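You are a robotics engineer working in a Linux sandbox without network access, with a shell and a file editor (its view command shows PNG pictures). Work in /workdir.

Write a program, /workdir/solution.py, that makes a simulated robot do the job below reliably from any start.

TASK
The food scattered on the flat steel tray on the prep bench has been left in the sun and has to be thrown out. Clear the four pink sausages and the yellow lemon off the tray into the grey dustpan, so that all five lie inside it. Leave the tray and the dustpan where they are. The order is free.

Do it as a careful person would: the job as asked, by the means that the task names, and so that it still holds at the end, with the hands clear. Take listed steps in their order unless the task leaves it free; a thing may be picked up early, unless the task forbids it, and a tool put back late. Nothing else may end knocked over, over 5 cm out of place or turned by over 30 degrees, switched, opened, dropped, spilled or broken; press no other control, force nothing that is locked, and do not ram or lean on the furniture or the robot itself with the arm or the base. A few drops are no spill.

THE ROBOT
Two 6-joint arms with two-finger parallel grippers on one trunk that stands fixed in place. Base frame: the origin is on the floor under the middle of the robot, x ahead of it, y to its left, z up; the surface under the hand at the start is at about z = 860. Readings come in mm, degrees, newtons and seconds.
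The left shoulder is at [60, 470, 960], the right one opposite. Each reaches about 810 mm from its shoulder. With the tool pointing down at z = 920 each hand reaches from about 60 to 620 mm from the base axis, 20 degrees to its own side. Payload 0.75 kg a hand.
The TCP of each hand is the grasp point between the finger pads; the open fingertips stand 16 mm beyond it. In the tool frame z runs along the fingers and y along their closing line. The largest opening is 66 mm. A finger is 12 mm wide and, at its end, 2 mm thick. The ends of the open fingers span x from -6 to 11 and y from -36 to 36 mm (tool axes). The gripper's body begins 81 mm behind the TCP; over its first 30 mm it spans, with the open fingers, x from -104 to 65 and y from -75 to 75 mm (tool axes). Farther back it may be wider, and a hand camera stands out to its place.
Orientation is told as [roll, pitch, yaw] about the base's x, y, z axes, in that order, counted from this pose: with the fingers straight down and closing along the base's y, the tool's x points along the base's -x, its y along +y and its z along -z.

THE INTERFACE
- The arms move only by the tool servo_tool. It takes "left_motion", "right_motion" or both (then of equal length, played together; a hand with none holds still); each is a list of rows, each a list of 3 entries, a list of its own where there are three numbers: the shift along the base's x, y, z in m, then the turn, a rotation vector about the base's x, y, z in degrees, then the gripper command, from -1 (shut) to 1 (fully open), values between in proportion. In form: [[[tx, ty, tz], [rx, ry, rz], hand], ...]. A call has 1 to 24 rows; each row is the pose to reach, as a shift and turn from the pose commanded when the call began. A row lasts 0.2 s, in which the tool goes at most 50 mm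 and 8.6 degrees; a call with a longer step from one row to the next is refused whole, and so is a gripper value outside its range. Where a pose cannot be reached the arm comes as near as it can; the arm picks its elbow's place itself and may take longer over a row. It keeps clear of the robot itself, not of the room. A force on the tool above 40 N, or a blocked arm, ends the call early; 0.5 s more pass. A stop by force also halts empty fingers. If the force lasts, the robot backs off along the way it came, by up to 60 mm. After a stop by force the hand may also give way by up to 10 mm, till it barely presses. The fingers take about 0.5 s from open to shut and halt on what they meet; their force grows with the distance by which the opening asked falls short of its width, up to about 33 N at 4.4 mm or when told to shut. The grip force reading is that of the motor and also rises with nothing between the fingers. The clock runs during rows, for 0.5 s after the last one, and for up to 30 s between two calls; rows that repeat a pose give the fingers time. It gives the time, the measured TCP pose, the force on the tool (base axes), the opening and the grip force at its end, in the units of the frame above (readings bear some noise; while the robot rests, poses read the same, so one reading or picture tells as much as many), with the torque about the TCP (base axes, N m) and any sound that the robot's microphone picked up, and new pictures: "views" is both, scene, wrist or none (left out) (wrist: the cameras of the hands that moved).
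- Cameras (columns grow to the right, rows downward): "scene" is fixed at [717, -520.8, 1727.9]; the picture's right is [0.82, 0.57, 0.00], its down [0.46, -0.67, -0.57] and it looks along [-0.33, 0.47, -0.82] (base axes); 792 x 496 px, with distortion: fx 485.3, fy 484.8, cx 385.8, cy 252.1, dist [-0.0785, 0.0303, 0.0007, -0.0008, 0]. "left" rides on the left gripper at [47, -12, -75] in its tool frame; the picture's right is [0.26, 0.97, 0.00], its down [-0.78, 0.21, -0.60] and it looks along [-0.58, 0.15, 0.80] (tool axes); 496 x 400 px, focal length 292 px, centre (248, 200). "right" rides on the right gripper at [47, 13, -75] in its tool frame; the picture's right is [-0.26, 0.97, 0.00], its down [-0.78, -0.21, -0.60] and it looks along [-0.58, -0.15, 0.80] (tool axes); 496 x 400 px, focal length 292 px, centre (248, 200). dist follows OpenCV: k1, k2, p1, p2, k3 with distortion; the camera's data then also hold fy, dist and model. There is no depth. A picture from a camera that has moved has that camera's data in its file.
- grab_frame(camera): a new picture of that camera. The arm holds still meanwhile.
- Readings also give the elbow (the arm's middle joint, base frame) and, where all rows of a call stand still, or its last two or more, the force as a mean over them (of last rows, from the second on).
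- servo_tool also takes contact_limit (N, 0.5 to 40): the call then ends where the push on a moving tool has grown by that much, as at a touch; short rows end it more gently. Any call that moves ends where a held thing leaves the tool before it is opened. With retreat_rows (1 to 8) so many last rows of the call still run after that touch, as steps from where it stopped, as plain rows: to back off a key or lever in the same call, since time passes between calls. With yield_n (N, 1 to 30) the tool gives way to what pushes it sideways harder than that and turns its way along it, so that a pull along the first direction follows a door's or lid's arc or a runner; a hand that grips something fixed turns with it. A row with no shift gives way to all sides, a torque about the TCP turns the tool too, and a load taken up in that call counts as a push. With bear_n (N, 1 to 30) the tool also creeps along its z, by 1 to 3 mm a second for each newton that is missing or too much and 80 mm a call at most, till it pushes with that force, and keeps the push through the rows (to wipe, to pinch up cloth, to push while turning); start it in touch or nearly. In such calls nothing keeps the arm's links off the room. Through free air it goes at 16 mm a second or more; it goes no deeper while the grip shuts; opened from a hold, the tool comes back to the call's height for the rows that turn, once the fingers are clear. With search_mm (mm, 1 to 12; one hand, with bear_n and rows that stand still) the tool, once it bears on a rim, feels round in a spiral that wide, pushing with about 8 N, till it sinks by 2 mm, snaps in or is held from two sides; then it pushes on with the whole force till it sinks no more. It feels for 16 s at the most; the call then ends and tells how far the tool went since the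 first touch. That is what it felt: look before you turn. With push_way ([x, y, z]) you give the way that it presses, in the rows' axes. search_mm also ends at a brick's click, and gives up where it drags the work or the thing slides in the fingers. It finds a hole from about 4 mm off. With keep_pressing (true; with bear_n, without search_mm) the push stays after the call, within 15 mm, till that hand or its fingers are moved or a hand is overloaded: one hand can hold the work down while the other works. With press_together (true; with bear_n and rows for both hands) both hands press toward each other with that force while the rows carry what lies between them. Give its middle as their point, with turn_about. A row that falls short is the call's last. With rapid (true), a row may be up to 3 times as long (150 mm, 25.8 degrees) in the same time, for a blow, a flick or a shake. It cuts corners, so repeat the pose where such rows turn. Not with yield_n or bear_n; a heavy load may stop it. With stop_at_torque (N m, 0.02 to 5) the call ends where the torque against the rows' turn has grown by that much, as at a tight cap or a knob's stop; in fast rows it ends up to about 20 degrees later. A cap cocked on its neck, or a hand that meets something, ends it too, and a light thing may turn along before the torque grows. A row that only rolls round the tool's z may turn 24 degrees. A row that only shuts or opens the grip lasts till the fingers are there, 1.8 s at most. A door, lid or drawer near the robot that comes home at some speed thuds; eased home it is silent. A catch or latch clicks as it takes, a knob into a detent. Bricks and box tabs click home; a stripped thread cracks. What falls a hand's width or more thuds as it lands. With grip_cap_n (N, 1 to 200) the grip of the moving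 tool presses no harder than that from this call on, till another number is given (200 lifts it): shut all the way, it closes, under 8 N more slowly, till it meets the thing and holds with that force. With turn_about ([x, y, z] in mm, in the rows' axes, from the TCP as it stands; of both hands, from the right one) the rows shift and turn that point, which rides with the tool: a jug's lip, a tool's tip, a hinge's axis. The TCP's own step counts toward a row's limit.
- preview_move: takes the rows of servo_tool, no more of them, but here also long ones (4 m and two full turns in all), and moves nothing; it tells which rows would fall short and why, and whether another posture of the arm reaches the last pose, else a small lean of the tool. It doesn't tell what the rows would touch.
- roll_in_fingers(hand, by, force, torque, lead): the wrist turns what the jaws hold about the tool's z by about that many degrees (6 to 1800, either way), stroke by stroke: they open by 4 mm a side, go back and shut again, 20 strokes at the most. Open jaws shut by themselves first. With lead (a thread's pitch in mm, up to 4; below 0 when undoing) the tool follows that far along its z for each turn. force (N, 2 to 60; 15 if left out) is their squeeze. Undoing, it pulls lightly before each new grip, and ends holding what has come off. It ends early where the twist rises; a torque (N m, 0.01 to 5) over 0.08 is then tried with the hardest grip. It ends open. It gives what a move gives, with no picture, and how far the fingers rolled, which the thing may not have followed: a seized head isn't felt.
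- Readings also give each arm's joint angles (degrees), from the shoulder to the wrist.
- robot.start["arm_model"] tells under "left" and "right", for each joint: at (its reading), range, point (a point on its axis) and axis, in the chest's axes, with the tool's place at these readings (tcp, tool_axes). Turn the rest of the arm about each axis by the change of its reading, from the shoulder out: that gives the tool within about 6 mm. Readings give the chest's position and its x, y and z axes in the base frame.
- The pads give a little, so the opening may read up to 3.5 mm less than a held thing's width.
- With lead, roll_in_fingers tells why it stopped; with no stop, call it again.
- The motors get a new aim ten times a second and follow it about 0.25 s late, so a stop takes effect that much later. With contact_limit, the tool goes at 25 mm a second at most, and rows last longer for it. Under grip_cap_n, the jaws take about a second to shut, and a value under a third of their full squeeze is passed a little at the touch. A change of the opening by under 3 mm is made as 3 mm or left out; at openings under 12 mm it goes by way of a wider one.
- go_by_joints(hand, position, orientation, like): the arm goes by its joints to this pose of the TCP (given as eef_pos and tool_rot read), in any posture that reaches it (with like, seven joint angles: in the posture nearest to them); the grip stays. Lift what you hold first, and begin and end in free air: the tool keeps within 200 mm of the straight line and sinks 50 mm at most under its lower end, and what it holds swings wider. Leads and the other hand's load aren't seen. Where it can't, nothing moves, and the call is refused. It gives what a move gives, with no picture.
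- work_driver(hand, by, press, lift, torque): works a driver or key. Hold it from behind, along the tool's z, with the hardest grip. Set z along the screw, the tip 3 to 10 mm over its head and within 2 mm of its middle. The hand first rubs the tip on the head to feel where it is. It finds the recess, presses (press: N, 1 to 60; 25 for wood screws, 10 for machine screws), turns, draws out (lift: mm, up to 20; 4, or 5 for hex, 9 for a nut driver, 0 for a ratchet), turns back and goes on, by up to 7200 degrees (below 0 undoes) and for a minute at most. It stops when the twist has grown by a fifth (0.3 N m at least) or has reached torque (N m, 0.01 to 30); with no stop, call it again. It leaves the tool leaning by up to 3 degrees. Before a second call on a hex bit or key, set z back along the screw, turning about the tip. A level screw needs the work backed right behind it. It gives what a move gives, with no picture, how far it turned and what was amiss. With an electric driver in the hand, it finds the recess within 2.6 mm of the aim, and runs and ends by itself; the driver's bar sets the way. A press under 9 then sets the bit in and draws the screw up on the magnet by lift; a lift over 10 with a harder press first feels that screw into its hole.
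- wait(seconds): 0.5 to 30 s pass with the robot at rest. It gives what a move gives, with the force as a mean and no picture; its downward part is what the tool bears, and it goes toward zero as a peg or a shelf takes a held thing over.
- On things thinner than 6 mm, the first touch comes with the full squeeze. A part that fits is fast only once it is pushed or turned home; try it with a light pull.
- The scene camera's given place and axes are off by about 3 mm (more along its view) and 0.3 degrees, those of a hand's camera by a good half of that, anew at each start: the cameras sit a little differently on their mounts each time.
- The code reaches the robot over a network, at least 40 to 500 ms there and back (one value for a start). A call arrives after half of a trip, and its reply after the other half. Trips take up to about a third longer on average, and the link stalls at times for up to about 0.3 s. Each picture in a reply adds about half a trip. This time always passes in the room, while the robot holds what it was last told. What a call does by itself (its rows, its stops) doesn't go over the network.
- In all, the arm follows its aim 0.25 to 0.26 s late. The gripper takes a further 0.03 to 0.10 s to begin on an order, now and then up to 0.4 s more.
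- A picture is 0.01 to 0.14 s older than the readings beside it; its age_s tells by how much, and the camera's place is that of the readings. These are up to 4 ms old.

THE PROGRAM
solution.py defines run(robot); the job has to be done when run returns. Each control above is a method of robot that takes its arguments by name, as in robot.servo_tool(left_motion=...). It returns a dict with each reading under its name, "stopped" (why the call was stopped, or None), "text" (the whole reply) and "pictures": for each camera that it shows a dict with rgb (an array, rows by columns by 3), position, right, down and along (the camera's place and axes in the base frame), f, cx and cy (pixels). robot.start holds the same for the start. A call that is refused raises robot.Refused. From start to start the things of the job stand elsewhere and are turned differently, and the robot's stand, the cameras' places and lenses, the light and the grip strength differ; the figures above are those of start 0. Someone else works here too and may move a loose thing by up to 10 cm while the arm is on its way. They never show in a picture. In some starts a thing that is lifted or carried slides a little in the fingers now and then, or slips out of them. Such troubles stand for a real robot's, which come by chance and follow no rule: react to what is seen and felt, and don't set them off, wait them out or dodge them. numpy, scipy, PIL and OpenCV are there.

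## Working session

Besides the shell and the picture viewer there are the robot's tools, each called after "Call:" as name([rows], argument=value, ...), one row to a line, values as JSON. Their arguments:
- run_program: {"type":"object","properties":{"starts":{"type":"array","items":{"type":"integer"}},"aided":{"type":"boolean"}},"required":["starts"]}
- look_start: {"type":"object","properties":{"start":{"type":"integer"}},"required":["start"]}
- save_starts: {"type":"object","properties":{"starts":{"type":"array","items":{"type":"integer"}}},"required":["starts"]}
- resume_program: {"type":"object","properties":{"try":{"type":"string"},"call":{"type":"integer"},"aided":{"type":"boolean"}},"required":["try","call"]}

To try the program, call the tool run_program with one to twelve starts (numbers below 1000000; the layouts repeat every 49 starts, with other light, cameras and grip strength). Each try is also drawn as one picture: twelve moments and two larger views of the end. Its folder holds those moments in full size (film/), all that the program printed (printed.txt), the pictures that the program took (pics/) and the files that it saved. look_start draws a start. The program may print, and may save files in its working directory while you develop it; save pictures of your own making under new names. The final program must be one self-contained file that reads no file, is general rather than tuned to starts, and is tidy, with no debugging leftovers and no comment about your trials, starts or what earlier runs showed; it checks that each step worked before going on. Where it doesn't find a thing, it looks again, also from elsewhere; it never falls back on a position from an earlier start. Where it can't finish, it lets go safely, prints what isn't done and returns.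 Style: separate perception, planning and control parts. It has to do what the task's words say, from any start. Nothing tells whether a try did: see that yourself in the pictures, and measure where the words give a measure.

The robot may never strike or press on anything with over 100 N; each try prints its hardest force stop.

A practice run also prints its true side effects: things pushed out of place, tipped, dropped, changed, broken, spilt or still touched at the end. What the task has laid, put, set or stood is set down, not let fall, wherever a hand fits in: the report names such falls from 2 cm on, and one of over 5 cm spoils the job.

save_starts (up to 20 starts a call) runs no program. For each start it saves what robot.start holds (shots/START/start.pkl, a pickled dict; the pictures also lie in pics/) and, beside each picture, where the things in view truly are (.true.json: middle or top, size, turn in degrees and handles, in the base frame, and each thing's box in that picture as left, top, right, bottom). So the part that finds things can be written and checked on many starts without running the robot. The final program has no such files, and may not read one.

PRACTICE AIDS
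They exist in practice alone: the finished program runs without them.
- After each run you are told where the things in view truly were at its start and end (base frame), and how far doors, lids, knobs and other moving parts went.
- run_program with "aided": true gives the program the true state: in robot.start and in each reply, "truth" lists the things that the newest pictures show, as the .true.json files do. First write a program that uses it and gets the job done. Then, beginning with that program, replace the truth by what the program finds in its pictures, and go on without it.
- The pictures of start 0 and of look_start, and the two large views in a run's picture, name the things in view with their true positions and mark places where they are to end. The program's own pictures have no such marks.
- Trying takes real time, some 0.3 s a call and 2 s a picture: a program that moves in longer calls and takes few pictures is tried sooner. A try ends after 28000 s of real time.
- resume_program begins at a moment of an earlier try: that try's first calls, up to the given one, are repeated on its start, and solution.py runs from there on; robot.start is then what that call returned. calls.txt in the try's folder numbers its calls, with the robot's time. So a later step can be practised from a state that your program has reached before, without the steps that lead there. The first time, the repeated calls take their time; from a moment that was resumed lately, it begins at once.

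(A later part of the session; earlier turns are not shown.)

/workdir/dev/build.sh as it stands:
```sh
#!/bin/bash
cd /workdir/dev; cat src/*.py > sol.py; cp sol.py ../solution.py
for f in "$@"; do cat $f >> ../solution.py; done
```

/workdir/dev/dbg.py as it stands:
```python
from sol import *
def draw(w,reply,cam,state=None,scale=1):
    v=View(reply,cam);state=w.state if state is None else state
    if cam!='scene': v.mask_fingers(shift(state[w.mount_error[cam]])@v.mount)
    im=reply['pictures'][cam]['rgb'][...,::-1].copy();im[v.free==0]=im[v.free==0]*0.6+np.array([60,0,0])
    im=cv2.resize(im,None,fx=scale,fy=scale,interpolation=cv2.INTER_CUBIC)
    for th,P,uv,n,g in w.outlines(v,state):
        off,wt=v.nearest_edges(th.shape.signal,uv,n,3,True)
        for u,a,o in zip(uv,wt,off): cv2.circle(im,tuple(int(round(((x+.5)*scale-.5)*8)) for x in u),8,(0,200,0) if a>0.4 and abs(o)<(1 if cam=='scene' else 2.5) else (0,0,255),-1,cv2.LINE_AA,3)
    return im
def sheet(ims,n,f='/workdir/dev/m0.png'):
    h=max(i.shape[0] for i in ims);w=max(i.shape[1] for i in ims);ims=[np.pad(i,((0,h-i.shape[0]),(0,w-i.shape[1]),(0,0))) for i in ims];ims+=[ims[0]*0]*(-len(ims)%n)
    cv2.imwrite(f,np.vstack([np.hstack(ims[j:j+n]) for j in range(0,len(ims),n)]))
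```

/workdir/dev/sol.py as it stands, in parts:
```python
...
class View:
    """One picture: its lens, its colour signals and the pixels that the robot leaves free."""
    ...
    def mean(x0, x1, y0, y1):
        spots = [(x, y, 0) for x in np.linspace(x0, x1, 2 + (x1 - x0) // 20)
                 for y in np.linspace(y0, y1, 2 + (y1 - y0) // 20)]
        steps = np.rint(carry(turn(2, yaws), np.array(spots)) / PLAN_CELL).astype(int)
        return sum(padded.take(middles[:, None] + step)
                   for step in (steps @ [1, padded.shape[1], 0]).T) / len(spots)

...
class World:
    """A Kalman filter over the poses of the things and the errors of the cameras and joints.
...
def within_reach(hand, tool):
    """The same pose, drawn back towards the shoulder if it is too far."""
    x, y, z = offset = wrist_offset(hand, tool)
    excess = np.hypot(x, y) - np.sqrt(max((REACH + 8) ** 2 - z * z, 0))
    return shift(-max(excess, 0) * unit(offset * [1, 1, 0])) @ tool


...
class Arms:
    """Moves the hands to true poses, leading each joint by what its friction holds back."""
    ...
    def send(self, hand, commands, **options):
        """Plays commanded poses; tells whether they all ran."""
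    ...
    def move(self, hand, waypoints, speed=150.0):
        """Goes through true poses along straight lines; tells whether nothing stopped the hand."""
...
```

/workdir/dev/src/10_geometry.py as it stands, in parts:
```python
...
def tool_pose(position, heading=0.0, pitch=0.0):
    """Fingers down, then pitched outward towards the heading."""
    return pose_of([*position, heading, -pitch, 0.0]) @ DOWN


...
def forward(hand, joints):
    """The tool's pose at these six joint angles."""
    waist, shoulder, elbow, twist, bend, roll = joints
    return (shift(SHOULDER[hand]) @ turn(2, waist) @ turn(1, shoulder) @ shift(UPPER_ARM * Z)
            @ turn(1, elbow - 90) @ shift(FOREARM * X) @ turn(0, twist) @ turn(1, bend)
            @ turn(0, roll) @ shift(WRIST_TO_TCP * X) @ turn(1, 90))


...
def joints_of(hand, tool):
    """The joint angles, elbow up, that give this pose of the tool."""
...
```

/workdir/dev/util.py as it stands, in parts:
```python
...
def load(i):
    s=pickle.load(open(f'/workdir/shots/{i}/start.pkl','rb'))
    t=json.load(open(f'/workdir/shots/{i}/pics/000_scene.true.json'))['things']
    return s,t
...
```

```bash
cd /workdir/dev; cat > sh.py <<'EOF'
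import sys,glob,cv2,numpy as np
from dbg import sheet
d=sorted(glob.glob('/workdir/runs/*'+sys.argv[1]+'*'))[-1];n=int(sys.argv[2])
ims=[cv2.imread(f'{d}/v{int(k):03d}.jpg') for k in sys.argv[3:]]
sheet([cv2.resize(i,(496,int(i.shape[0]*496/i.shape[1]))) for i in ims],n)
EOF
python sh.py 007 4 9 11 17 19 29 42 43 45; python - <<'EOF'
from sol import *;import pickle
np.set_printoptions(precision=1,suppress=True,linewidth=200)
for k in list(range(4,22)):
    st,cov,j,fl,rep,pic=pickle.load(open(f'../runs/007_start0/o{k:03d}.pkl','rb'));cam=list(pic)[0];v=View({**rep,'pictures':pic},cam);print(k,v.mount[:3,3],pic[cam].get('age_s'),end=' | ')
print(pic[cam].keys())
EOF
head -30 ../runs/007_start0/calls.txt | cut -c1-200
```

```text
4 [ 47.2  12.2 -75.6] 0.024 | 5 [ 47.3  12.4 -75.7] 0.027 | 6 [ 47.8  12.1 -75.2] 0.049 | 7 [ 47.1  12.1 -75.6] 0.031 | 8 [ 47.2  12.3 -75.4] 0.031 | 9 [ 47.   12.  -75.6] 0.034 | 10 [ 47.3  12.2 -75.5] 0.037 | 11 [ 47.4  12.2 -75.7] 0.019 | 12 [ 47.5  11.3 -76. ] 0.029 | 13 [ 47.   12.1 -75.8] 0.04 | 14 [ 47.2  12.3 -75.7] 0.028 | 15 [ 47.3  11.8 -75.1] 0.024 | 16 [ 47.1  12.3 -75.6] 0.027 | 17 [ 46.9  12.1 -75.6] 0.049 | 18 [ 47.2  12.4 -75.7] 0.039 | 19 [ 47.   12.1 -76. ] 0.021 | 20 [ 46.9  11.4 -75.7] 0.037 | 21 [ 47.   12.4 -75.8] 0.03 | dict_keys(['position', 'right', 'down', 'along', 'f', 'cx', 'cy', 'age_s', 'rgb'])
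1 5.0 s servo_tool
2 7.6 s servo_tool
3 8.1 s grab_frame
4 10.6 s servo_tool
5 11.0 s grab_frame
6 13.5 s servo_tool
7 14.0 s grab_frame
8 16.4 s servo_tool
9 16.9 s grab_frame
10 18.9 s servo_tool
11 20.3 s servo_tool
12 20.8 s grab_frame
13 22.9 s servo_tool
14 24.3 s servo_tool
15 25.7 s servo_tool
16 27.1 s servo_tool
17 27.6 s grab_frame
18 30.7 s servo_tool
19 31.2 s grab_frame
20 33.5 s servo_tool
21 34.0 s grab_frame
22 36.8 s servo_tool
23 40.7 s wait
24 41.2 s grab_frame
25 42.1 s grab_frame
26 44.3 s servo_tool
27 45.7 s servo_tool
28 47.1 s servo_tool
29 48.5 s servo_tool
30 50.1 s servo_tool
```

View /workdir/dev/m0.png

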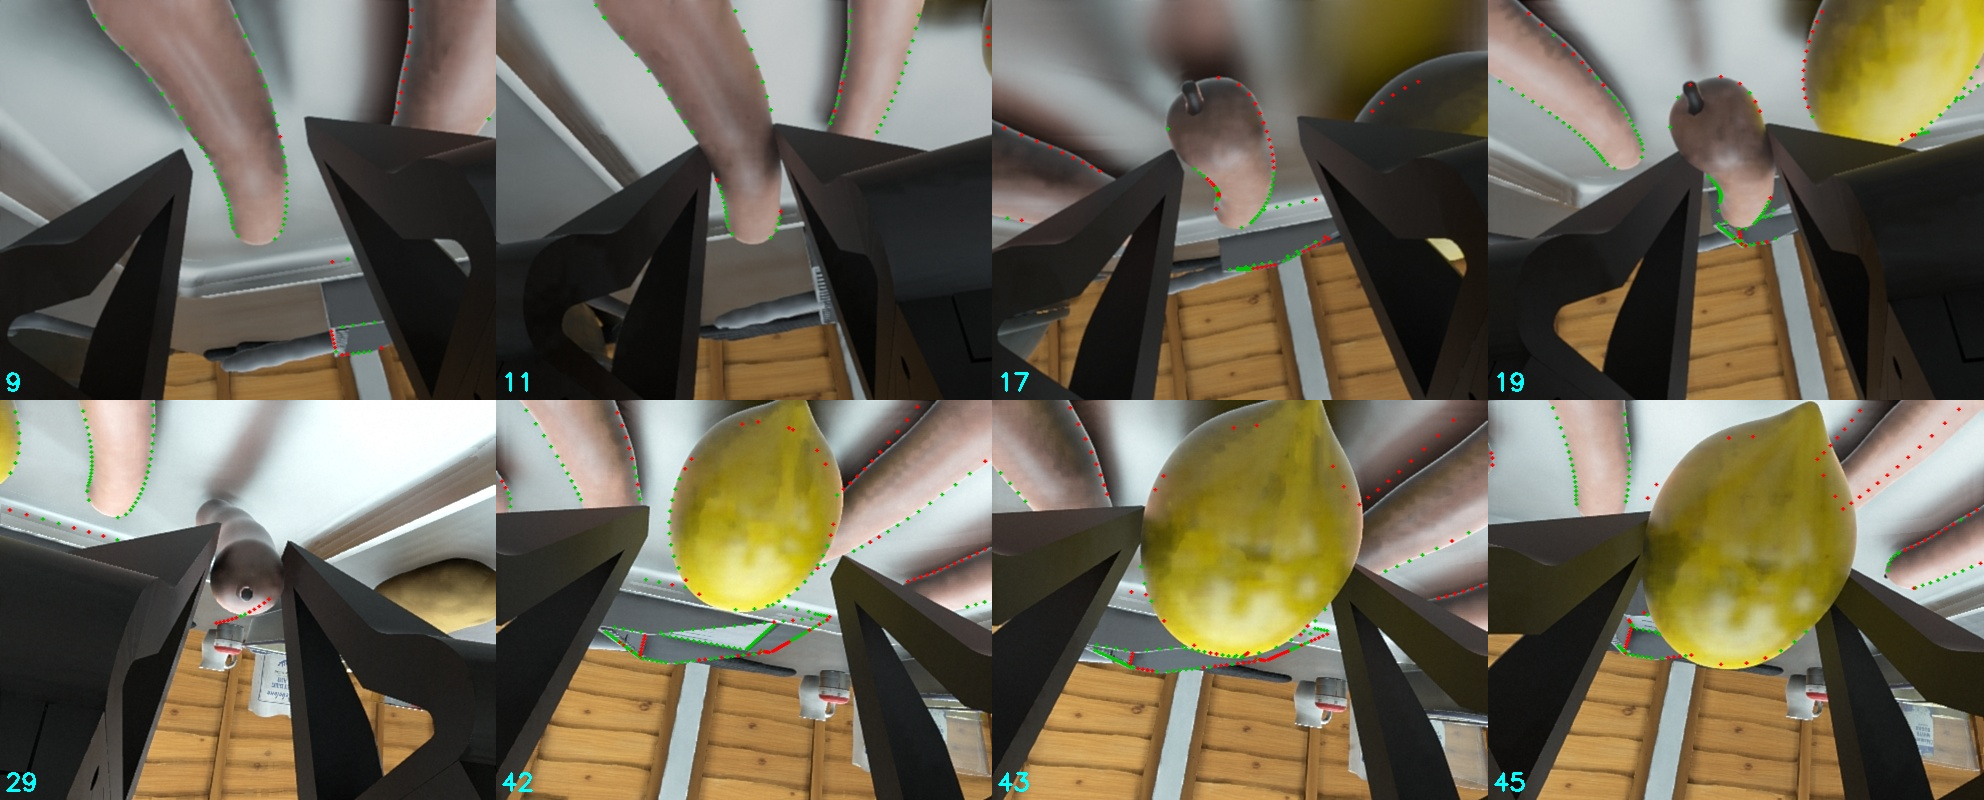

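```bash
cd /workdir/dev; cat > x2.py <<'EOF'
def run(robot):
    w = World(robot.start); a = Arms(robot, w); h='right'; log=[]
    a.move('left', [tool_pose([250, 330, 1120])])
    print([k for k in robot.grab_frame(camera='right')])
    for pose in (tool_pose([320,-100,960],0,35), tool_pose([600,-60,960],30,42)):
        a.move(h,[within_reach(h,pose)]); q0=joints_of(h,a.command[h])
        amp=np.array([0.8,2.0,1.6,1.2,1.2,1.2])
        seq=list(np.linspace(0,1,4))+[1,1,1]+list(np.linspace(1,-1,21))+[-1,-1,-1]+list(np.linspace(-1,1,21))+[-1,1,-1,1,0,0,0,0]
        for k in seq:
            a.send(h,2*[forward(h,q0+k*amp)]); log.append((a.reply['t'],joints_of(h,a.command[h])-q0,w.joints[h]-q0,a.reply[h+'_contact_force']))
    _pk.dump(log,open('hyst.pkl','wb'))
EOF
./build.sh trace.py x2.py
```

```text
(no output)
```

Call:
run_program(starts=[0,4])

```text
start 0: the program crashed; ended at 79 s after 56 calls; force stops 0; side effects: none; picture: runs/008_start0/film.png
truly, at the start (base frame, mm): lemon middle [340.0, -15.0, 892.0], turned 0.0 degrees; dustpan middle [635.0, -61.0, 892.0], turned 93.0 degrees; sausage middle [350.0, -140.0, 876.0], turned 2.0 degrees; sausage middle [360.0, -80.0, 876.0], turned -2.0 degrees; sausage middle [345.0, 45.0, 876.0], turned 2.0 degrees; sausage middle [350.0, 100.0, 876.0], turned 0.0 degrees; steel tray middle [350.0, -20.0, 870.0], turned -90.0 degrees; potato middle [370.0, 280.0, 886.0], turned 0.0 degrees
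truly, at the end (base frame, mm): lemon middle [340.0, -15.0, 892.0], turned 0.0 degrees; dustpan middle [635.0, -61.0, 892.0], turned 93.0 degrees; sausage middle [350.0, -140.0, 876.0], turned 2.0 degrees; sausage middle [289.0, -63.0, 876.0], turned -2.0 degrees; sausage middle [345.0, 45.0, 876.0], turned 2.0 degrees; sausage middle [350.0, 100.0, 876.0], turned 0.0 degrees; steel tray middle [350.0, -20.0, 870.0], turned -90.0 degrees; potato middle [370.0, 280.0, 886.0], turned 0.0 degrees; serving spoon middle [330.0, 700.0, 871.0], turned -90.0 degrees; berry bowl middle [570.0, 485.0, 894.0], turned -90.0 degrees; middle bench drawer middle [434.0, 420.0, 742.0], slid to 0.0 (shut 0.0, open 360.0); small enamel baking dish middle [625.0, 325.0, 890.0], turned 0.0 degrees
truly, parts that move: middle bench drawer slides from 0 (shut) to 360 (open) mm: 0 at the start, 0 to 0 on the way, 0 at the end
['stopped', 'text', 'taken', 'pictures']
Traceback (most recent call last):
  File "solution.py", line 1001, in run
    a.send(h,2*[forward(h,q0+k*amp)]); log.append((a.reply['t'],joints_of(h,a.command[h])-q0,w.joints[h]-q0,a.reply[h+'_contact_force']))
    ~~~~~~^^^^^^^^^^^^^^^^^^^^^^^^^^^
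  File "solution.py", line 904, in send
    self.reply = self.robot.servo_tool(**{hand + "_motion": rows}, **options)
                 ~~~~~~~~~~~~~~~~~~~~~^^^^^^^^^^^^^^^^^^^^^^^^^^^^^^^^^^^^^^^
Refused: row 1 steps farther than a row can; nothing moved

start 4: the program crashed; ended at 62 s after 56 calls; force stops 0; side effects: none; picture: runs/008_start4/film.png
truly, at the start (base frame, mm): lemon middle [340.0, 35.0, 892.0], turned 0.0 degrees; dustpan middle [653.0, -59.0, 892.0], turned 88.0 degrees; sausage middle [350.0, -90.0, 876.0], turned 2.0 degrees; sausage middle [360.0, -30.0, 876.0], turned -2.0 degrees; sausage middle [345.0, 95.0, 876.0], turned 2.0 degrees; sausage middle [350.0, 150.0, 876.0], turned 0.0 degrees; steel tray middle [350.0, 30.0, 870.0], turned -90.0 degrees; potato middle [370.0, 330.0, 886.0], turned 0.0 degrees
truly, at the end (base frame, mm): lemon middle [340.0, 35.0, 892.0], turned 0.0 degrees; dustpan middle [653.0, -59.0, 892.0], turned 88.0 degrees; sausage middle [350.0, -90.0, 876.0], turned 2.0 degrees; sausage middle [360.0, -30.0, 876.0], turned -2.0 degrees; sausage middle [345.0, 95.0, 876.0], turned 2.0 degrees; sausage middle [350.0, 150.0, 876.0], turned 0.0 degrees; steel tray middle [350.0, 30.0, 870.0], turned -90.0 degrees; potato middle [370.0, 330.0, 886.0], turned 0.0 degrees; berry bowl middle [570.0, 535.0, 894.0], turned -90.0 degrees; middle bench drawer middle [434.0, 470.0, 742.0], slid to 0.0 (shut 0.0, open 360.0); small enamel baking dish middle [625.0, 375.0, 890.0], turned 0.0 degrees
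truly, parts that move: middle bench drawer slides from 0 (shut) to 360 (open) mm: 0 at the start, 0 to 0 on the way, 0 at the end
['stopped', 'text', 'taken', 'pictures']
Traceback (most recent call last):
  File "solution.py", line 1001, in run
    a.send(h,2*[forward(h,q0+k*amp)]); log.append((a.reply['t'],joints_of(h,a.command[h])-q0,w.joints[h]-q0,a.reply[h+'_contact_force']))
    ~~~~~~^^^^^^^^^^^^^^^^^^^^^^^^^^^
  File "solution.py", line 904, in send
    self.reply = self.robot.servo_tool(**{hand + "_motion": rows}, **options)
                 ~~~~~~~~~~~~~~~~~~~~~^^^^^^^^^^^^^^^^^^^^^^^^^^^^^^^^^^^^^^^
Refused: row 1 steps farther than a row can; nothing moved
```

```bash
cd /workdir/dev; python - <<'EOF'
import pickle,glob,numpy as np,cv2
im=np.full((1000,1500,3),255,np.uint8)
for r,f in enumerate(sorted(glob.glob('../runs/008*/hyst.pkl'))):
    L=pickle.load(open(f,'rb'));n=len(L)//2
    for p in range(2):
        C=np.array([l[1] for l in L[p*n:p*n+n]]);Q=np.array([l[2] for l in L[p*n:p*n+n]])
        for j in range(6):
            o=np.array([125+250*j,125+250*(2*r+p)]);s=100/abs(C[:,j]).max();cv2.rectangle(im,tuple(o-124),tuple(o+124),(200,200,200))
            P=(o+np.c_[C[:,j],-(Q[:,j]-Q[:,j].mean())]*s).astype(int)
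            for k in range(n):
                if k: cv2.line(im,tuple(P[k-1]),tuple(P[k]),(200,200,200) if k<52 else (150,255,150))
                cv2.circle(im,tuple(P[k]),2,(0,0,255) if k<31 else (255,0,0) if k<52 else (0,150,0),-1)
            lead=C[:,j]-Q[:,j];cv2.putText(im,f'j{j} band {(lead[51]-lead[27])/2:.2f} b {(lead[51]+lead[27])/2:.2f}',tuple(o+[-120,-108]),0,0.45,(0,0,0))
cv2.imwrite('m0.png',im)
EOF
```

```text
(no output)
```

View /workdir/dev/m0.png

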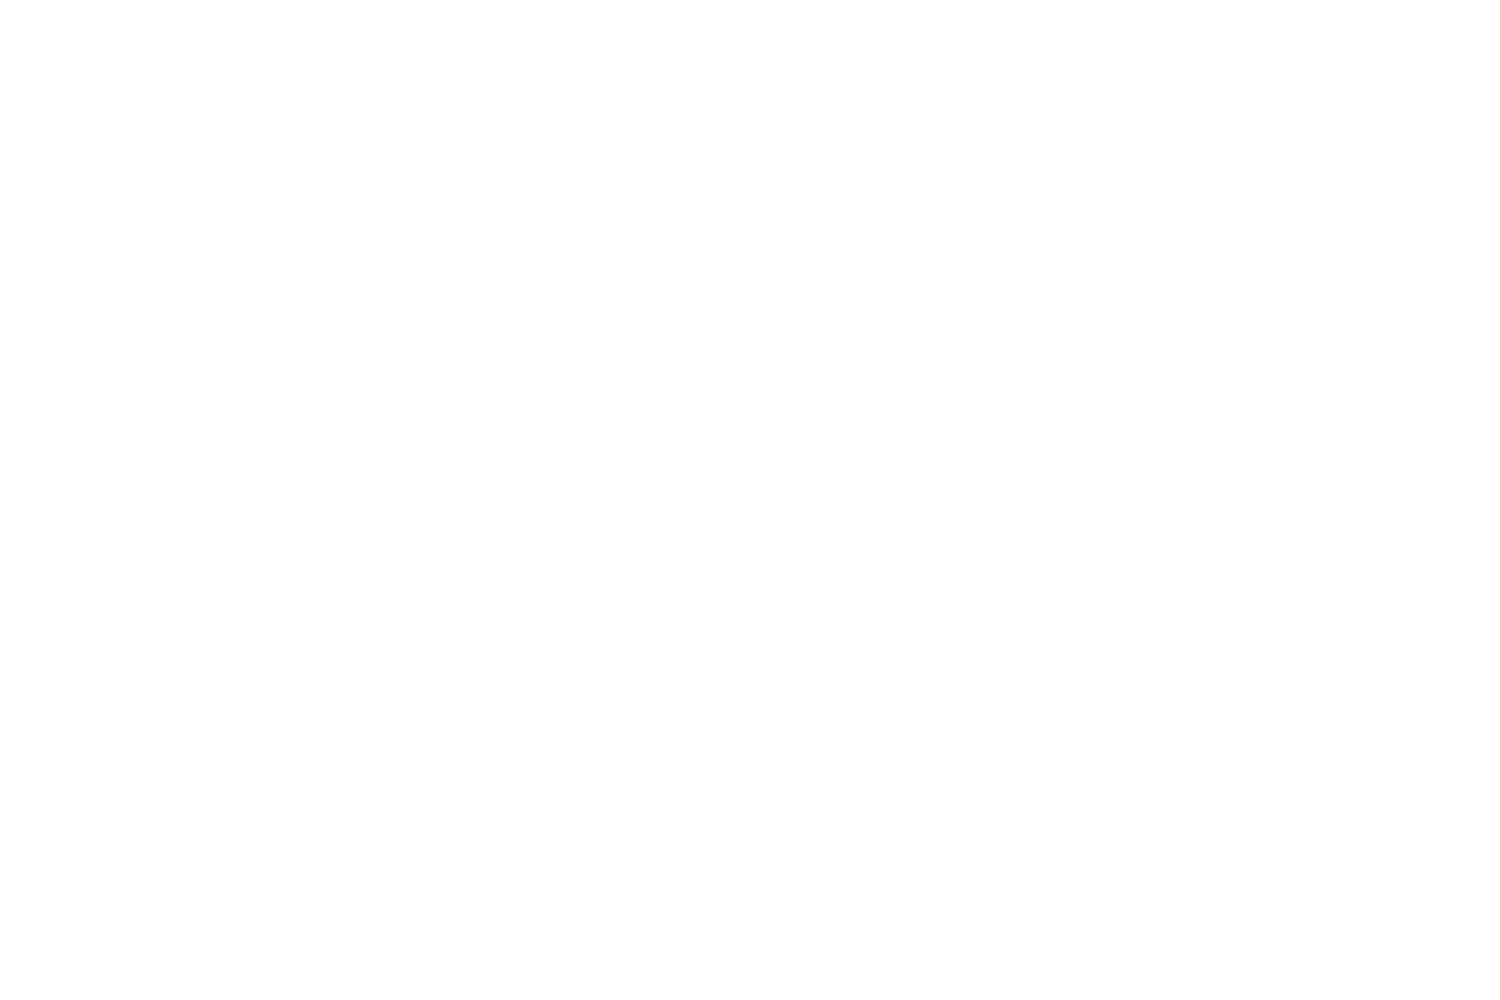

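```bash
cd /workdir/dev; sed -i 's/a.send(h,2\*\[forward(h,q0+k\*amp)\])/c=between(a.command[h],forward(h,q0+k*amp),45,8);a.send(h,c+c[-1:])/' x2.py; ./build.sh trace.py x2.py; cat > ph.py <<'EOF'
import pickle,glob,numpy as np,cv2
im=np.full((1000,1500,3),255,np.uint8)
for r,f in enumerate(sorted(glob.glob('../runs/009*/hyst.pkl'))):
    L=pickle.load(open(f,'rb'));n=len(L)//2
    for p in range(2):
        C=np.array([l[1] for l in L[p*n:p*n+n]]);Q=np.array([l[2] for l in L[p*n:p*n+n]])
        for j in range(6):
            o=np.array([125+250*j,125+250*(2*r+p)]);s=100/abs(C[:,j]).max();cv2.rectangle(im,tuple(o-124),tuple(o+124),(200,200,200))
            P=(o+np.c_[C[:,j],-(Q[:,j]-Q[:,j].mean())]*s).astype(int)
            for k in range(n):
                if k: cv2.line(im,tuple(P[k-1]),tuple(P[k]),(200,200,200) if k<52 else (150,255,150))
                cv2.circle(im,tuple(P[k]),2,(0,0,255) if k<31 else (255,0,0) if k<52 else (0,150,0),-1)
            lead=C[:,j]-Q[:,j];cv2.putText(im,f'j{j} band {(lead[51]-lead[27])/2:.2f} b {(lead[51]+lead[27])/2:.2f}',tuple(o+[-120,-108]),0,0.45,(0,0,0))
cv2.imwrite('m0.png',im)
EOF
```

```text
(no output)
```

Call:
run_program(starts=[0,4], aided=true)

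```text
start 0: the program ran to its end; ended at 178 s after 124 calls; force stops 0; side effects: none; picture: runs/009_start0/film.png
truly, at the start (base frame, mm): lemon middle [340.0, -15.0, 892.0], turned 0.0 degrees; dustpan middle [635.0, -61.0, 892.0], turned 93.0 degrees; sausage middle [350.0, -140.0, 876.0], turned 2.0 degrees; sausage middle [360.0, -80.0, 876.0], turned -2.0 degrees; sausage middle [345.0, 45.0, 876.0], turned 2.0 degrees; sausage middle [350.0, 100.0, 876.0], turned 0.0 degrees; steel tray middle [350.0, -20.0, 870.0], turned -90.0 degrees; potato middle [370.0, 280.0, 886.0], turned 0.0 degrees
truly, at the end (base frame, mm): lemon middle [340.0, -15.0, 892.0], turned 0.0 degrees; dustpan middle [635.0, -61.0, 892.0], turned 93.0 degrees; sausage middle [350.0, -140.0, 876.0], turned 2.0 degrees; sausage middle [360.0, -80.0, 876.0], turned -2.0 degrees; sausage middle [345.0, 45.0, 876.0], turned 2.0 degrees; sausage middle [350.0, 100.0, 876.0], turned 0.0 degrees; steel tray middle [350.0, -20.0, 870.0], turned -90.0 degrees; potato middle [370.0, 280.0, 886.0], turned 0.0 degrees; right heat glove middle [905.0, 78.0, 870.0]; left heat glove middle [930.0, -217.0, 870.0]; small enamel baking dish middle [625.0, 325.0, 890.0], turned 0.0 degrees; serving spoon middle [330.0, 700.0, 871.0], turned -90.0 degrees; berry bowl middle [570.0, 485.0, 894.0], turned -90.0 degrees; dial middle [840.0, 290.0, 908.0], turned to 0.0 degrees (shut 0.0, open 355.0); kitchen timer middle [840.0, 290.0, 877.0], turned -80.0 degrees; middle bench drawer middle [434.0, 420.0, 742.0], slid to 0.0 (shut 0.0, open 360.0)
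truly, parts that move: middle bench drawer slides from 0 (shut) to 360 (open) mm: 0 at the start, 0 to 0 on the way, 0 at the end; dial turns from 0 (shut) to 355 (open) degrees: 0 at the start, 0 to 0 on the way, 0 at the end
['stopped', 'text', 'taken', 'truth', 'pictures']

start 4: the program ran to its end; ended at 140 s after 124 calls; force stops 0; side effects: none; picture: runs/009_start4/film.png
truly, at the start (base frame, mm): lemon middle [340.0, 35.0, 892.0], turned 0.0 degrees; dustpan middle [653.0, -59.0, 892.0], turned 88.0 degrees; sausage middle [350.0, -90.0, 876.0], turned 2.0 degrees; sausage middle [360.0, -30.0, 876.0], turned -2.0 degrees; sausage middle [345.0, 95.0, 876.0], turned 2.0 degrees; sausage middle [350.0, 150.0, 876.0], turned 0.0 degrees; steel tray middle [350.0, 30.0, 870.0], turned -90.0 degrees; potato middle [370.0, 330.0, 886.0], turned 0.0 degrees
truly, at the end (base frame, mm): lemon middle [340.0, 35.0, 892.0], turned 0.0 degrees; dustpan middle [653.0, -59.0, 892.0], turned 88.0 degrees; sausage middle [285.0, -74.0, 876.0], turned 2.0 degrees; sausage middle [360.0, -30.0, 876.0], turned -2.0 degrees; sausage middle [345.0, 95.0, 876.0], turned 2.0 degrees; sausage middle [350.0, 150.0, 876.0], turned 0.0 degrees; potato middle [370.0, 330.0, 886.0], turned 0.0 degrees; steel tray middle [350.0, 30.0, 870.0], turned -90.0 degrees; left heat glove middle [930.0, -167.0, 870.0]; right heat glove middle [905.0, 128.0, 870.0]; small enamel baking dish middle [625.0, 375.0, 890.0], turned 0.0 degrees; berry bowl middle [570.0, 535.0, 894.0], turned -90.0 degrees; middle bench drawer middle [434.0, 470.0, 742.0], slid to 0.0 (shut 0.0, open 360.0)
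truly, parts that move: middle bench drawer slides from 0 (shut) to 360 (open) mm: 0 at the start, 0 to 0 on the way, 0 at the end
['stopped', 'text', 'taken', 'truth', 'pictures']
```

```bash
cd /workdir/dev; python ph.py
```

```text
(no output)
```

View /workdir/dev/m0.png

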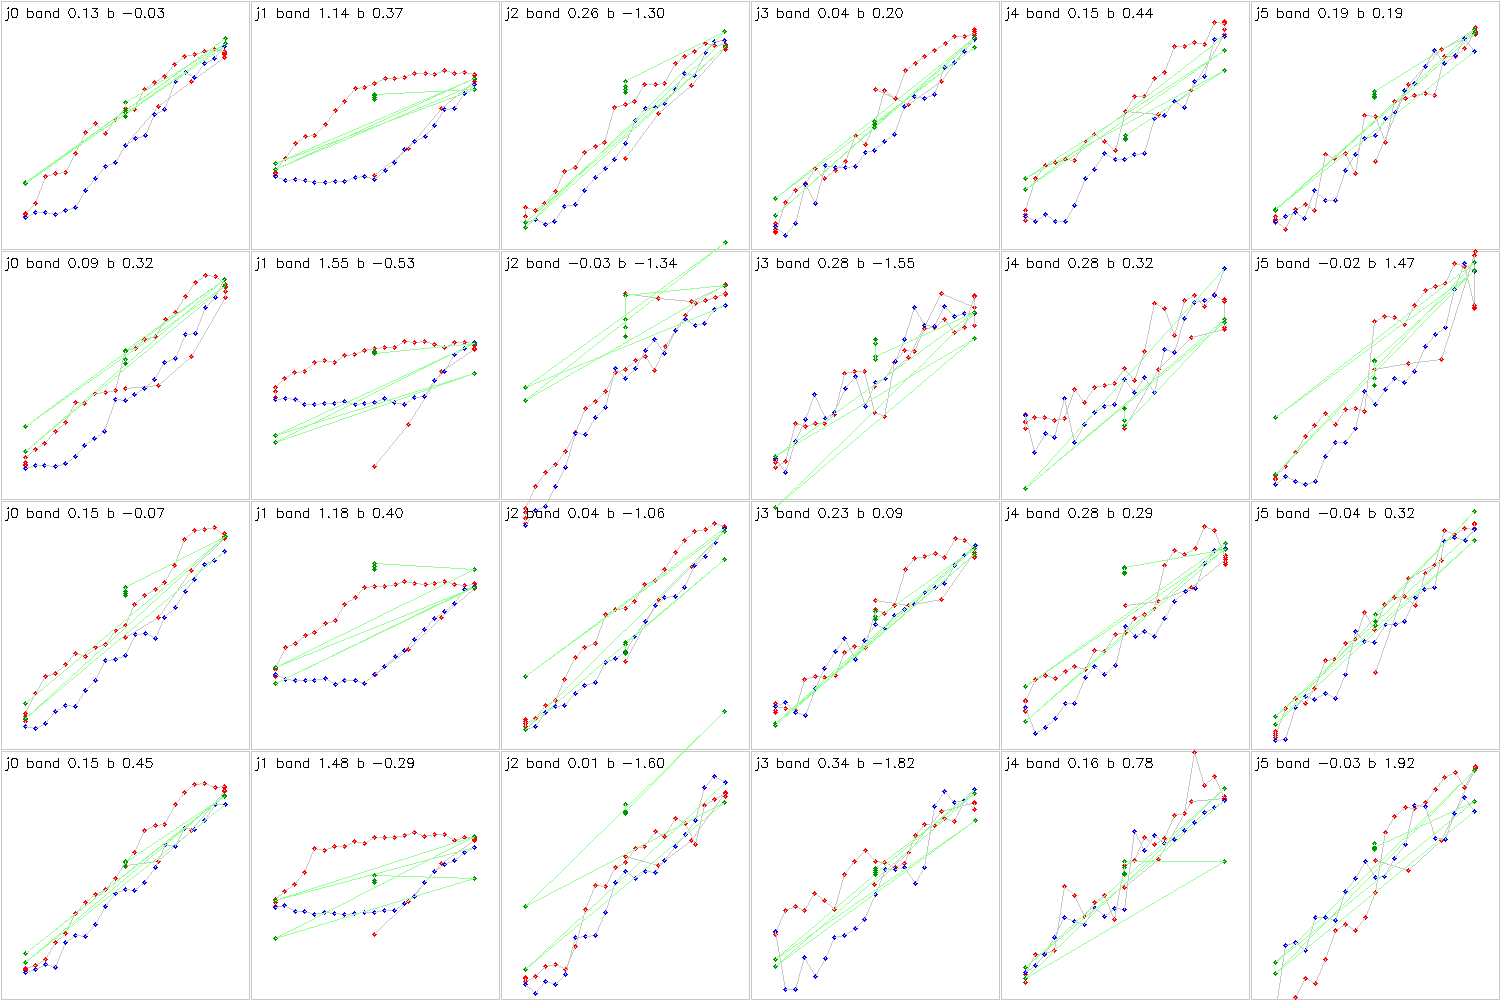

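```bash
cd /workdir/dev; cat build.sh; wc -l src/*.py; cat src/10_geometry.py src/20_shapes.py
```

```text
#!/bin/bash
cd /workdir/dev; cat src/*.py > sol.py; cp sol.py ../solution.py
for f in "$@"; do cat $f >> ../solution.py; done
  124 src/10_geometry.py
  161 src/20_shapes.py
  425 src/30_perception.py
  162 src/40_planning.py
   83 src/50_control.py
  955 total
"""Clears four sausages and a lemon off a tray into a dustpan.

Lengths are in mm, angles in degrees, and poses are 4 x 4 matrices in the base frame.
The parts: geometry, shapes, perception, planning, control and the job itself.
"""
from collections import namedtuple

import cv2
import numpy as np
from scipy.ndimage import map_coordinates
from scipy.spatial.transform import Rotation

# ================================================================ geometry

BENCH = 860.0
HANDS = ("left", "right")
SIDE = {"left": 1, "right": -1}
SHOULDER = {hand: np.array([60.0, 470.0 * SIDE[hand], 960.0]) for hand in HANDS}
UPPER_ARM, FOREARM, WRIST_TO_TCP = np.hypot(300.0, 60.0), 300.0, 200.0
OPEN = 66.0
X, Y, Z = np.eye(3)
DOWN = np.diag([-1.0, 1.0, -1.0, 1.0])


def norm(v):
    return np.sqrt(np.einsum("...i,...i", v, v))


def unit(v):
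    return v / np.maximum(norm(v), 1e-9)[..., None]


def ramp(value, zero, one):
    return np.clip((value - zero) / (one - zero), 0, 1)


def turn(axis, angle):
    """Rotation about the x, y or z axis (0, 1 or 2); the angle may be an array."""
    cos, sin = np.cos(np.radians(angle)), np.sin(np.radians(angle))
    i, j = (axis + 1) % 3, (axis + 2) % 3
    pose = np.zeros(np.shape(angle) + (4, 4)) + np.eye(4)
    pose[..., i, i], pose[..., i, j], pose[..., j, i], pose[..., j, j] = cos, -sin, sin, cos
    return pose


def shift(vector):
    pose = np.zeros(np.shape(vector)[:-1] + (4, 4)) + np.eye(4)
    pose[..., :3, 3] = vector
    return pose


def pose_of(six):
    """The pose given by x, y, z, yaw, pitch and roll."""
    six = np.asarray(six, float)
    return shift(six[..., :3]) @ turn(2, six[..., 3]) @ turn(1, six[..., 4]) @ turn(0, six[..., 5])


def six_of(pose):
    return np.r_[pose[:3, 3], Rotation.from_matrix(pose[:3, :3]).as_euler("ZYX", degrees=True)]


def tool_pose(position, heading=0.0, pitch=0.0):
    """Fingers down, then pitched outward towards the heading."""
    return pose_of([*position, heading, -pitch, 0.0]) @ DOWN


def inverse(pose):
    return np.linalg.inv(pose)


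def carry(pose, points):
    return points @ np.swapaxes(pose[..., :3, :3], -1, -2) + pose[..., None, :3, 3]


def difference(start, end):
    """Shift and rotation vector, along the base's axes, that lead from start to end."""
    spin = Rotation.from_matrix(end[:3, :3] @ start[:3, :3].T).as_rotvec(degrees=True)
    return np.r_[end[:3, 3] - start[:3, 3], spin]


def displaced(pose, change):
    moved = shift(pose[:3, 3] + change[:3])
    moved[:3, :3] = Rotation.from_rotvec(change[3:], degrees=True).as_matrix() @ pose[:3, :3]
    return moved


def between(start, end, longest, widest):
    """Even steps from start to end, none longer or turning wider than given."""
    change = difference(start, end)
    count = int(max(norm(change[:3]) / longest, norm(change[3:]) / widest)) + 1
    return [displaced(start, change * (step + 1) / count) for step in range(count)]


def forward(hand, joints):
    """The tool's pose at these six joint angles."""
    waist, shoulder, elbow, twist, bend, roll = joints
    return (shift(SHOULDER[hand]) @ turn(2, waist) @ turn(1, shoulder) @ shift(UPPER_ARM * Z)
            @ turn(1, elbow - 90) @ shift(FOREARM * X) @ turn(0, twist) @ turn(1, bend)
            @ turn(0, roll) @ shift(WRIST_TO_TCP * X) @ turn(1, 90))


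def wrist_offset(hand, tool):
    return tool[..., :3, 3] - WRIST_TO_TCP * tool[..., :3, 2] - SHOULDER[hand]


def joints_of(hand, tool):
    """The joint angles, elbow up, that give this pose of the tool."""
    x, y, z = np.moveaxis(wrist_offset(hand, tool), -1, 0)
    cosine = (x * x + y * y + z * z - UPPER_ARM ** 2 - FOREARM ** 2) / (2 * UPPER_ARM * FOREARM)
    elbow = np.arccos(np.clip(cosine, -1, 1))
    rise = np.arctan2(FOREARM * np.sin(elbow), UPPER_ARM + FOREARM * np.cos(elbow))
    arm = np.degrees([np.arctan2(y, x), np.arctan2(np.hypot(x, y), z) - rise, elbow])
    m = turn(1, 90 - arm[1] - arm[2]) @ turn(2, -arm[0]) @ tool @ turn(1, -90)
    wrist = np.degrees([np.arctan2(m[..., 1, 0], -m[..., 2, 0]),
                        np.arccos(np.clip(m[..., 0, 0], -1, 1)),
                        np.arctan2(m[..., 0, 1], m[..., 0, 2])])
    return np.moveaxis(np.concatenate([arm, wrist]), 0, -1)


def read_pose(reply, hand):
    roll, pitch, yaw = reply[hand + "_tool_rot"]
    return pose_of([*reply[hand + "_eef_pos"], yaw, pitch, roll]) @ DOWN


# ================================================================ shapes

DARK, PINK, YELLOW = range(3)
TRAY_FLOOR, TRAY_RIM = BENCH + 4.0, BENCH + 20.0


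class Food:
    """A body of round sections along its x axis, which may be bent sideways."""

    def __init__(self, name, signal, x, radii, bend, core):
        self.name, self.signal, self.radii, self.bend = name, signal, radii, bend
        self.radius, self.length = radii.max(), np.abs(x).max()
        self.spine = self.centre_line(x)
        self.core = self.centre_line(np.linspace(-core, core, 7))
        self.tangent = unit(np.gradient(self.spine, axis=0))
        run, rise = unit(np.c_[np.gradient(x), np.gradient(radii)]).T
        self.outward, self.endward = np.maximum(run, 1e-3), -rise
        self.inner = np.minimum(radii * run, np.minimum(x - x[0], x[-1] - x))

    def centre_line(self, x):
        x = np.asarray(x, float)
        return np.stack([x, self.bend * (0.4 - (x / self.length) ** 2), 0 * x], -1)

    def gap(self, points):
        """Distance of points, given in the body's frame, from its surface."""
        end = self.core[-1, 0]
        return norm(points - self.centre_line(np.clip(points[..., 0], -end, end))) - self.radius

    def outline(self, eye):
        """Points of the silhouette seen from the eye, and their outward normals."""
        sight, across = eye - self.spine, np.cross(Z, self.tangent)
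        a, b = (sight * across).sum(-1), sight[:, 2]
        lean = self.endward / self.outward * (sight * self.tangent).sum(-1)
        cosine = (self.radii - lean) / np.hypot(a, b)
        angle = np.arctan2(b, a) + np.array([[-1], [1]]) * np.arccos(np.clip(cosine, -1, 1))
        radial = np.cos(angle)[..., None] * across + np.sin(angle)[..., None] * Z
        points = self.spine + self.radii[:, None] * radial
        normals = self.outward[:, None] * radial + self.endward[:, None] * self.tangent
        on = np.abs(cosine) < 1
        return points[:, on].reshape(-1, 3), normals[:, on].reshape(-1, 3)

    def hides(self, eye, points):
        rays, centres = points - eye, self.spine - eye
        depth = unit(rays) @ centres.T
        miss = np.sqrt(np.maximum(norm(centres) ** 2 - depth ** 2, 0))
        return ((miss < self.inner - 0.7) & (depth < norm(rays)[:, None])).any(1)


def sausage_shape():
    angle = np.radians(np.arange(4, 90, 12.0))
    end, cap = 47.5 + 9.9 * np.cos(angle), 11.85 * np.sin(angle)
    middle = np.linspace(-47.5, 47.5, 23)
    return Food("sausage", PINK, np.r_[-end, middle, end[::-1]],
                np.r_[cap, np.full(len(middle), 11.85), cap[::-1]], bend=8.9, core=49.0)


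def lemon_shape():
    angle = np.radians(np.arange(3, 180, 4.5))
    return Food("lemon", YELLOW, -39.2 * np.cos(angle), 28.3 * np.sin(angle), bend=0.0, core=16.0)


class Wireframe:
    """Straight edges, each bounding a dark face: (start, end, way out of it, normal, count)."""
    signal = DARK

    def __init__(self, edges):
        samples = [(point, unit(np.subtract(end, start)), out, face)
                   for start, end, out, face, count in edges
                   for point in np.linspace(start, end, count + 2)[1:-1]]
        self.points, self.tangent, self.out, self.face = map(np.array, zip(*samples))

    def outline(self, eye):
        sight = unit(eye - self.points)
        normals = unit(np.cross(self.tangent, sight))
        normals *= np.sign((normals * self.out).sum(-1))[:, None]
        facing = (sight * self.face).sum(-1) > 0.05
        return self.points[facing], normals[facing]

    def hides(self, eye, points):
        return np.zeros(len(points), bool)


class Dustpan(Wireframe):
    """x runs from the handle to the lip, and z up from the bench."""
    name = "dustpan"
    BACK, KNEE, LIP, WALL_END, FRONT = -45.5, 6.0, 126.0, 159.0, 171.4
    HALF, WALL, FLOOR, TOP = 122.7, 5.0, 5.0, 48.0
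    HANDLE_END, HANDLE_HALF, HANDLE_TOP, COMB = -172.0, 12.0, 64.0, 12.0
    LIP_MIDDLE = (LIP + FRONT) / 2 * X

    def __init__(self):
        inside = self.HALF - self.WALL
        edges = [((x, -half, z), (x, half, z), out, face, 24) for x, half, z, out, face in (
            (self.FRONT, 120, 0.5, X, Z), (self.LIP, inside, self.FLOOR, -X, Z),
            (self.BACK + self.WALL, inside, self.FLOOR, -Z, X),
            (self.BACK + self.WALL, inside, self.TOP, Z, X),
            (self.BACK, self.HALF, 0, -Z, -X), (self.BACK, self.HALF, self.TOP, Z, -X))]
        for side in (-1, 1):
            y = side * self.HALF
            edges += [((self.WALL_END - 8, y, 1), (self.FRONT, y, 1), side * Y, Z, 6),
                      ((self.BACK, y, 0), (self.BACK, y, self.TOP), side * Y, -X - side * Y, 8)]
            for y, face, foot, end in ((side * inside, -side * Y, self.FLOOR, self.LIP),
                                       (side * self.HALF, side * Y, 0, self.WALL_END)):
                knee = (self.KNEE, y, self.TOP)
                edges += [((self.BACK, y, foot), (end, y, foot), -Z, face, 16),
                          ((self.BACK, y, self.TOP), knee, Z, face, 6),
                          (knee, (self.WALL_END, y, 4), Z, face, 16)]
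        super().__init__(edges)

    def wall_height(self, x):
        return np.interp(x, [self.KNEE, self.WALL_END], [self.TOP, 4])

    def gaps(self, points):
        """Signed distances of points from the side walls, the back wall and the handle."""
        x, y, z = points[..., 0], np.abs(points[..., 1]), points[..., 2]

        def box(x0, x1, y0, y1, top):
            beyond = np.stack([np.maximum(x0 - x, x - x1), np.maximum(y0 - y, y - y1), z - top], -1)
            return norm(np.maximum(beyond, 0)) + np.minimum(beyond.max(-1), 0)

        return [box(self.BACK, self.WALL_END, self.HALF - self.WALL, self.HALF, self.wall_height(x)),
                box(self.BACK, self.BACK + self.WALL + self.COMB, -99, self.HALF, self.TOP),
                box(self.HANDLE_END, self.BACK + self.WALL, -99, self.HANDLE_HALF, self.HANDLE_TOP)]

    def hides(self, eye, points):
        rays, hidden = eye - points, np.zeros(len(points), bool)
        side = self.HALF - self.WALL / 2
        for axis, wall in ((0, self.BACK + self.WALL / 2), (1, side), (1, -side)):
            gap = wall - points[:, axis]
            part = gap / np.where(np.abs(rays[:, axis]) < 1e-6, 1e-6, rays[:, axis])
            x, y, z = (points + part[:, None] * rays).T
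            hidden |= ((part > 0) & (part < 1) & (np.abs(gap) > self.WALL) & (x > self.BACK - 1)
                       & (x < self.WALL_END) & (np.abs(y) < self.HALF + 1)
                       & (z < self.wall_height(x) + 1))
        return hidden


SAUSAGE, LEMON, DUSTPAN = sausage_shape(), lemon_shape(), Dustpan()
FOOD = [LEMON] + 4 * [SAUSAGE]

# One finger in the tool frame, with y counted outward from its pad.
BLADE = np.array([[8.2, 1.8, 16.9], [15.5, 12.9, -15], [-1, -0.1, 15.8], [-16.6, 4.2, -25],
                  [8.2, -0.1, 15.8], [22, 23, -44], [-28, 7, -55], [24, 0, -55]])
KNUCKLE = np.array([[27, 5, -45], [27, 30, -45], [31, 5, -55], [31, 30, -55],
                    [-28, 7, -55], [0, 45, -55], [24, 0, -64]])


def on_fingers(points, width):
    """These points of one finger, on both fingers at this opening."""
    outward = points + np.multiply.outer(width / 2, Y)[..., None, :]
    return np.stack([outward, outward * [1, -1, 1]], -3)


def finger_edges(width):
    edges = []
    for side, (tip, back, low_tip, low_back, pad, *_) in zip((1, -1), on_fingers(BLADE, width)):
        edges += [(tip, back, X, -Z, 10), (low_tip, low_back, -X - side * Y, -Z, 10),
                  (pad, low_tip, Z - side * Y, -Z, 4)]
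    return Wireframe(edges)
```

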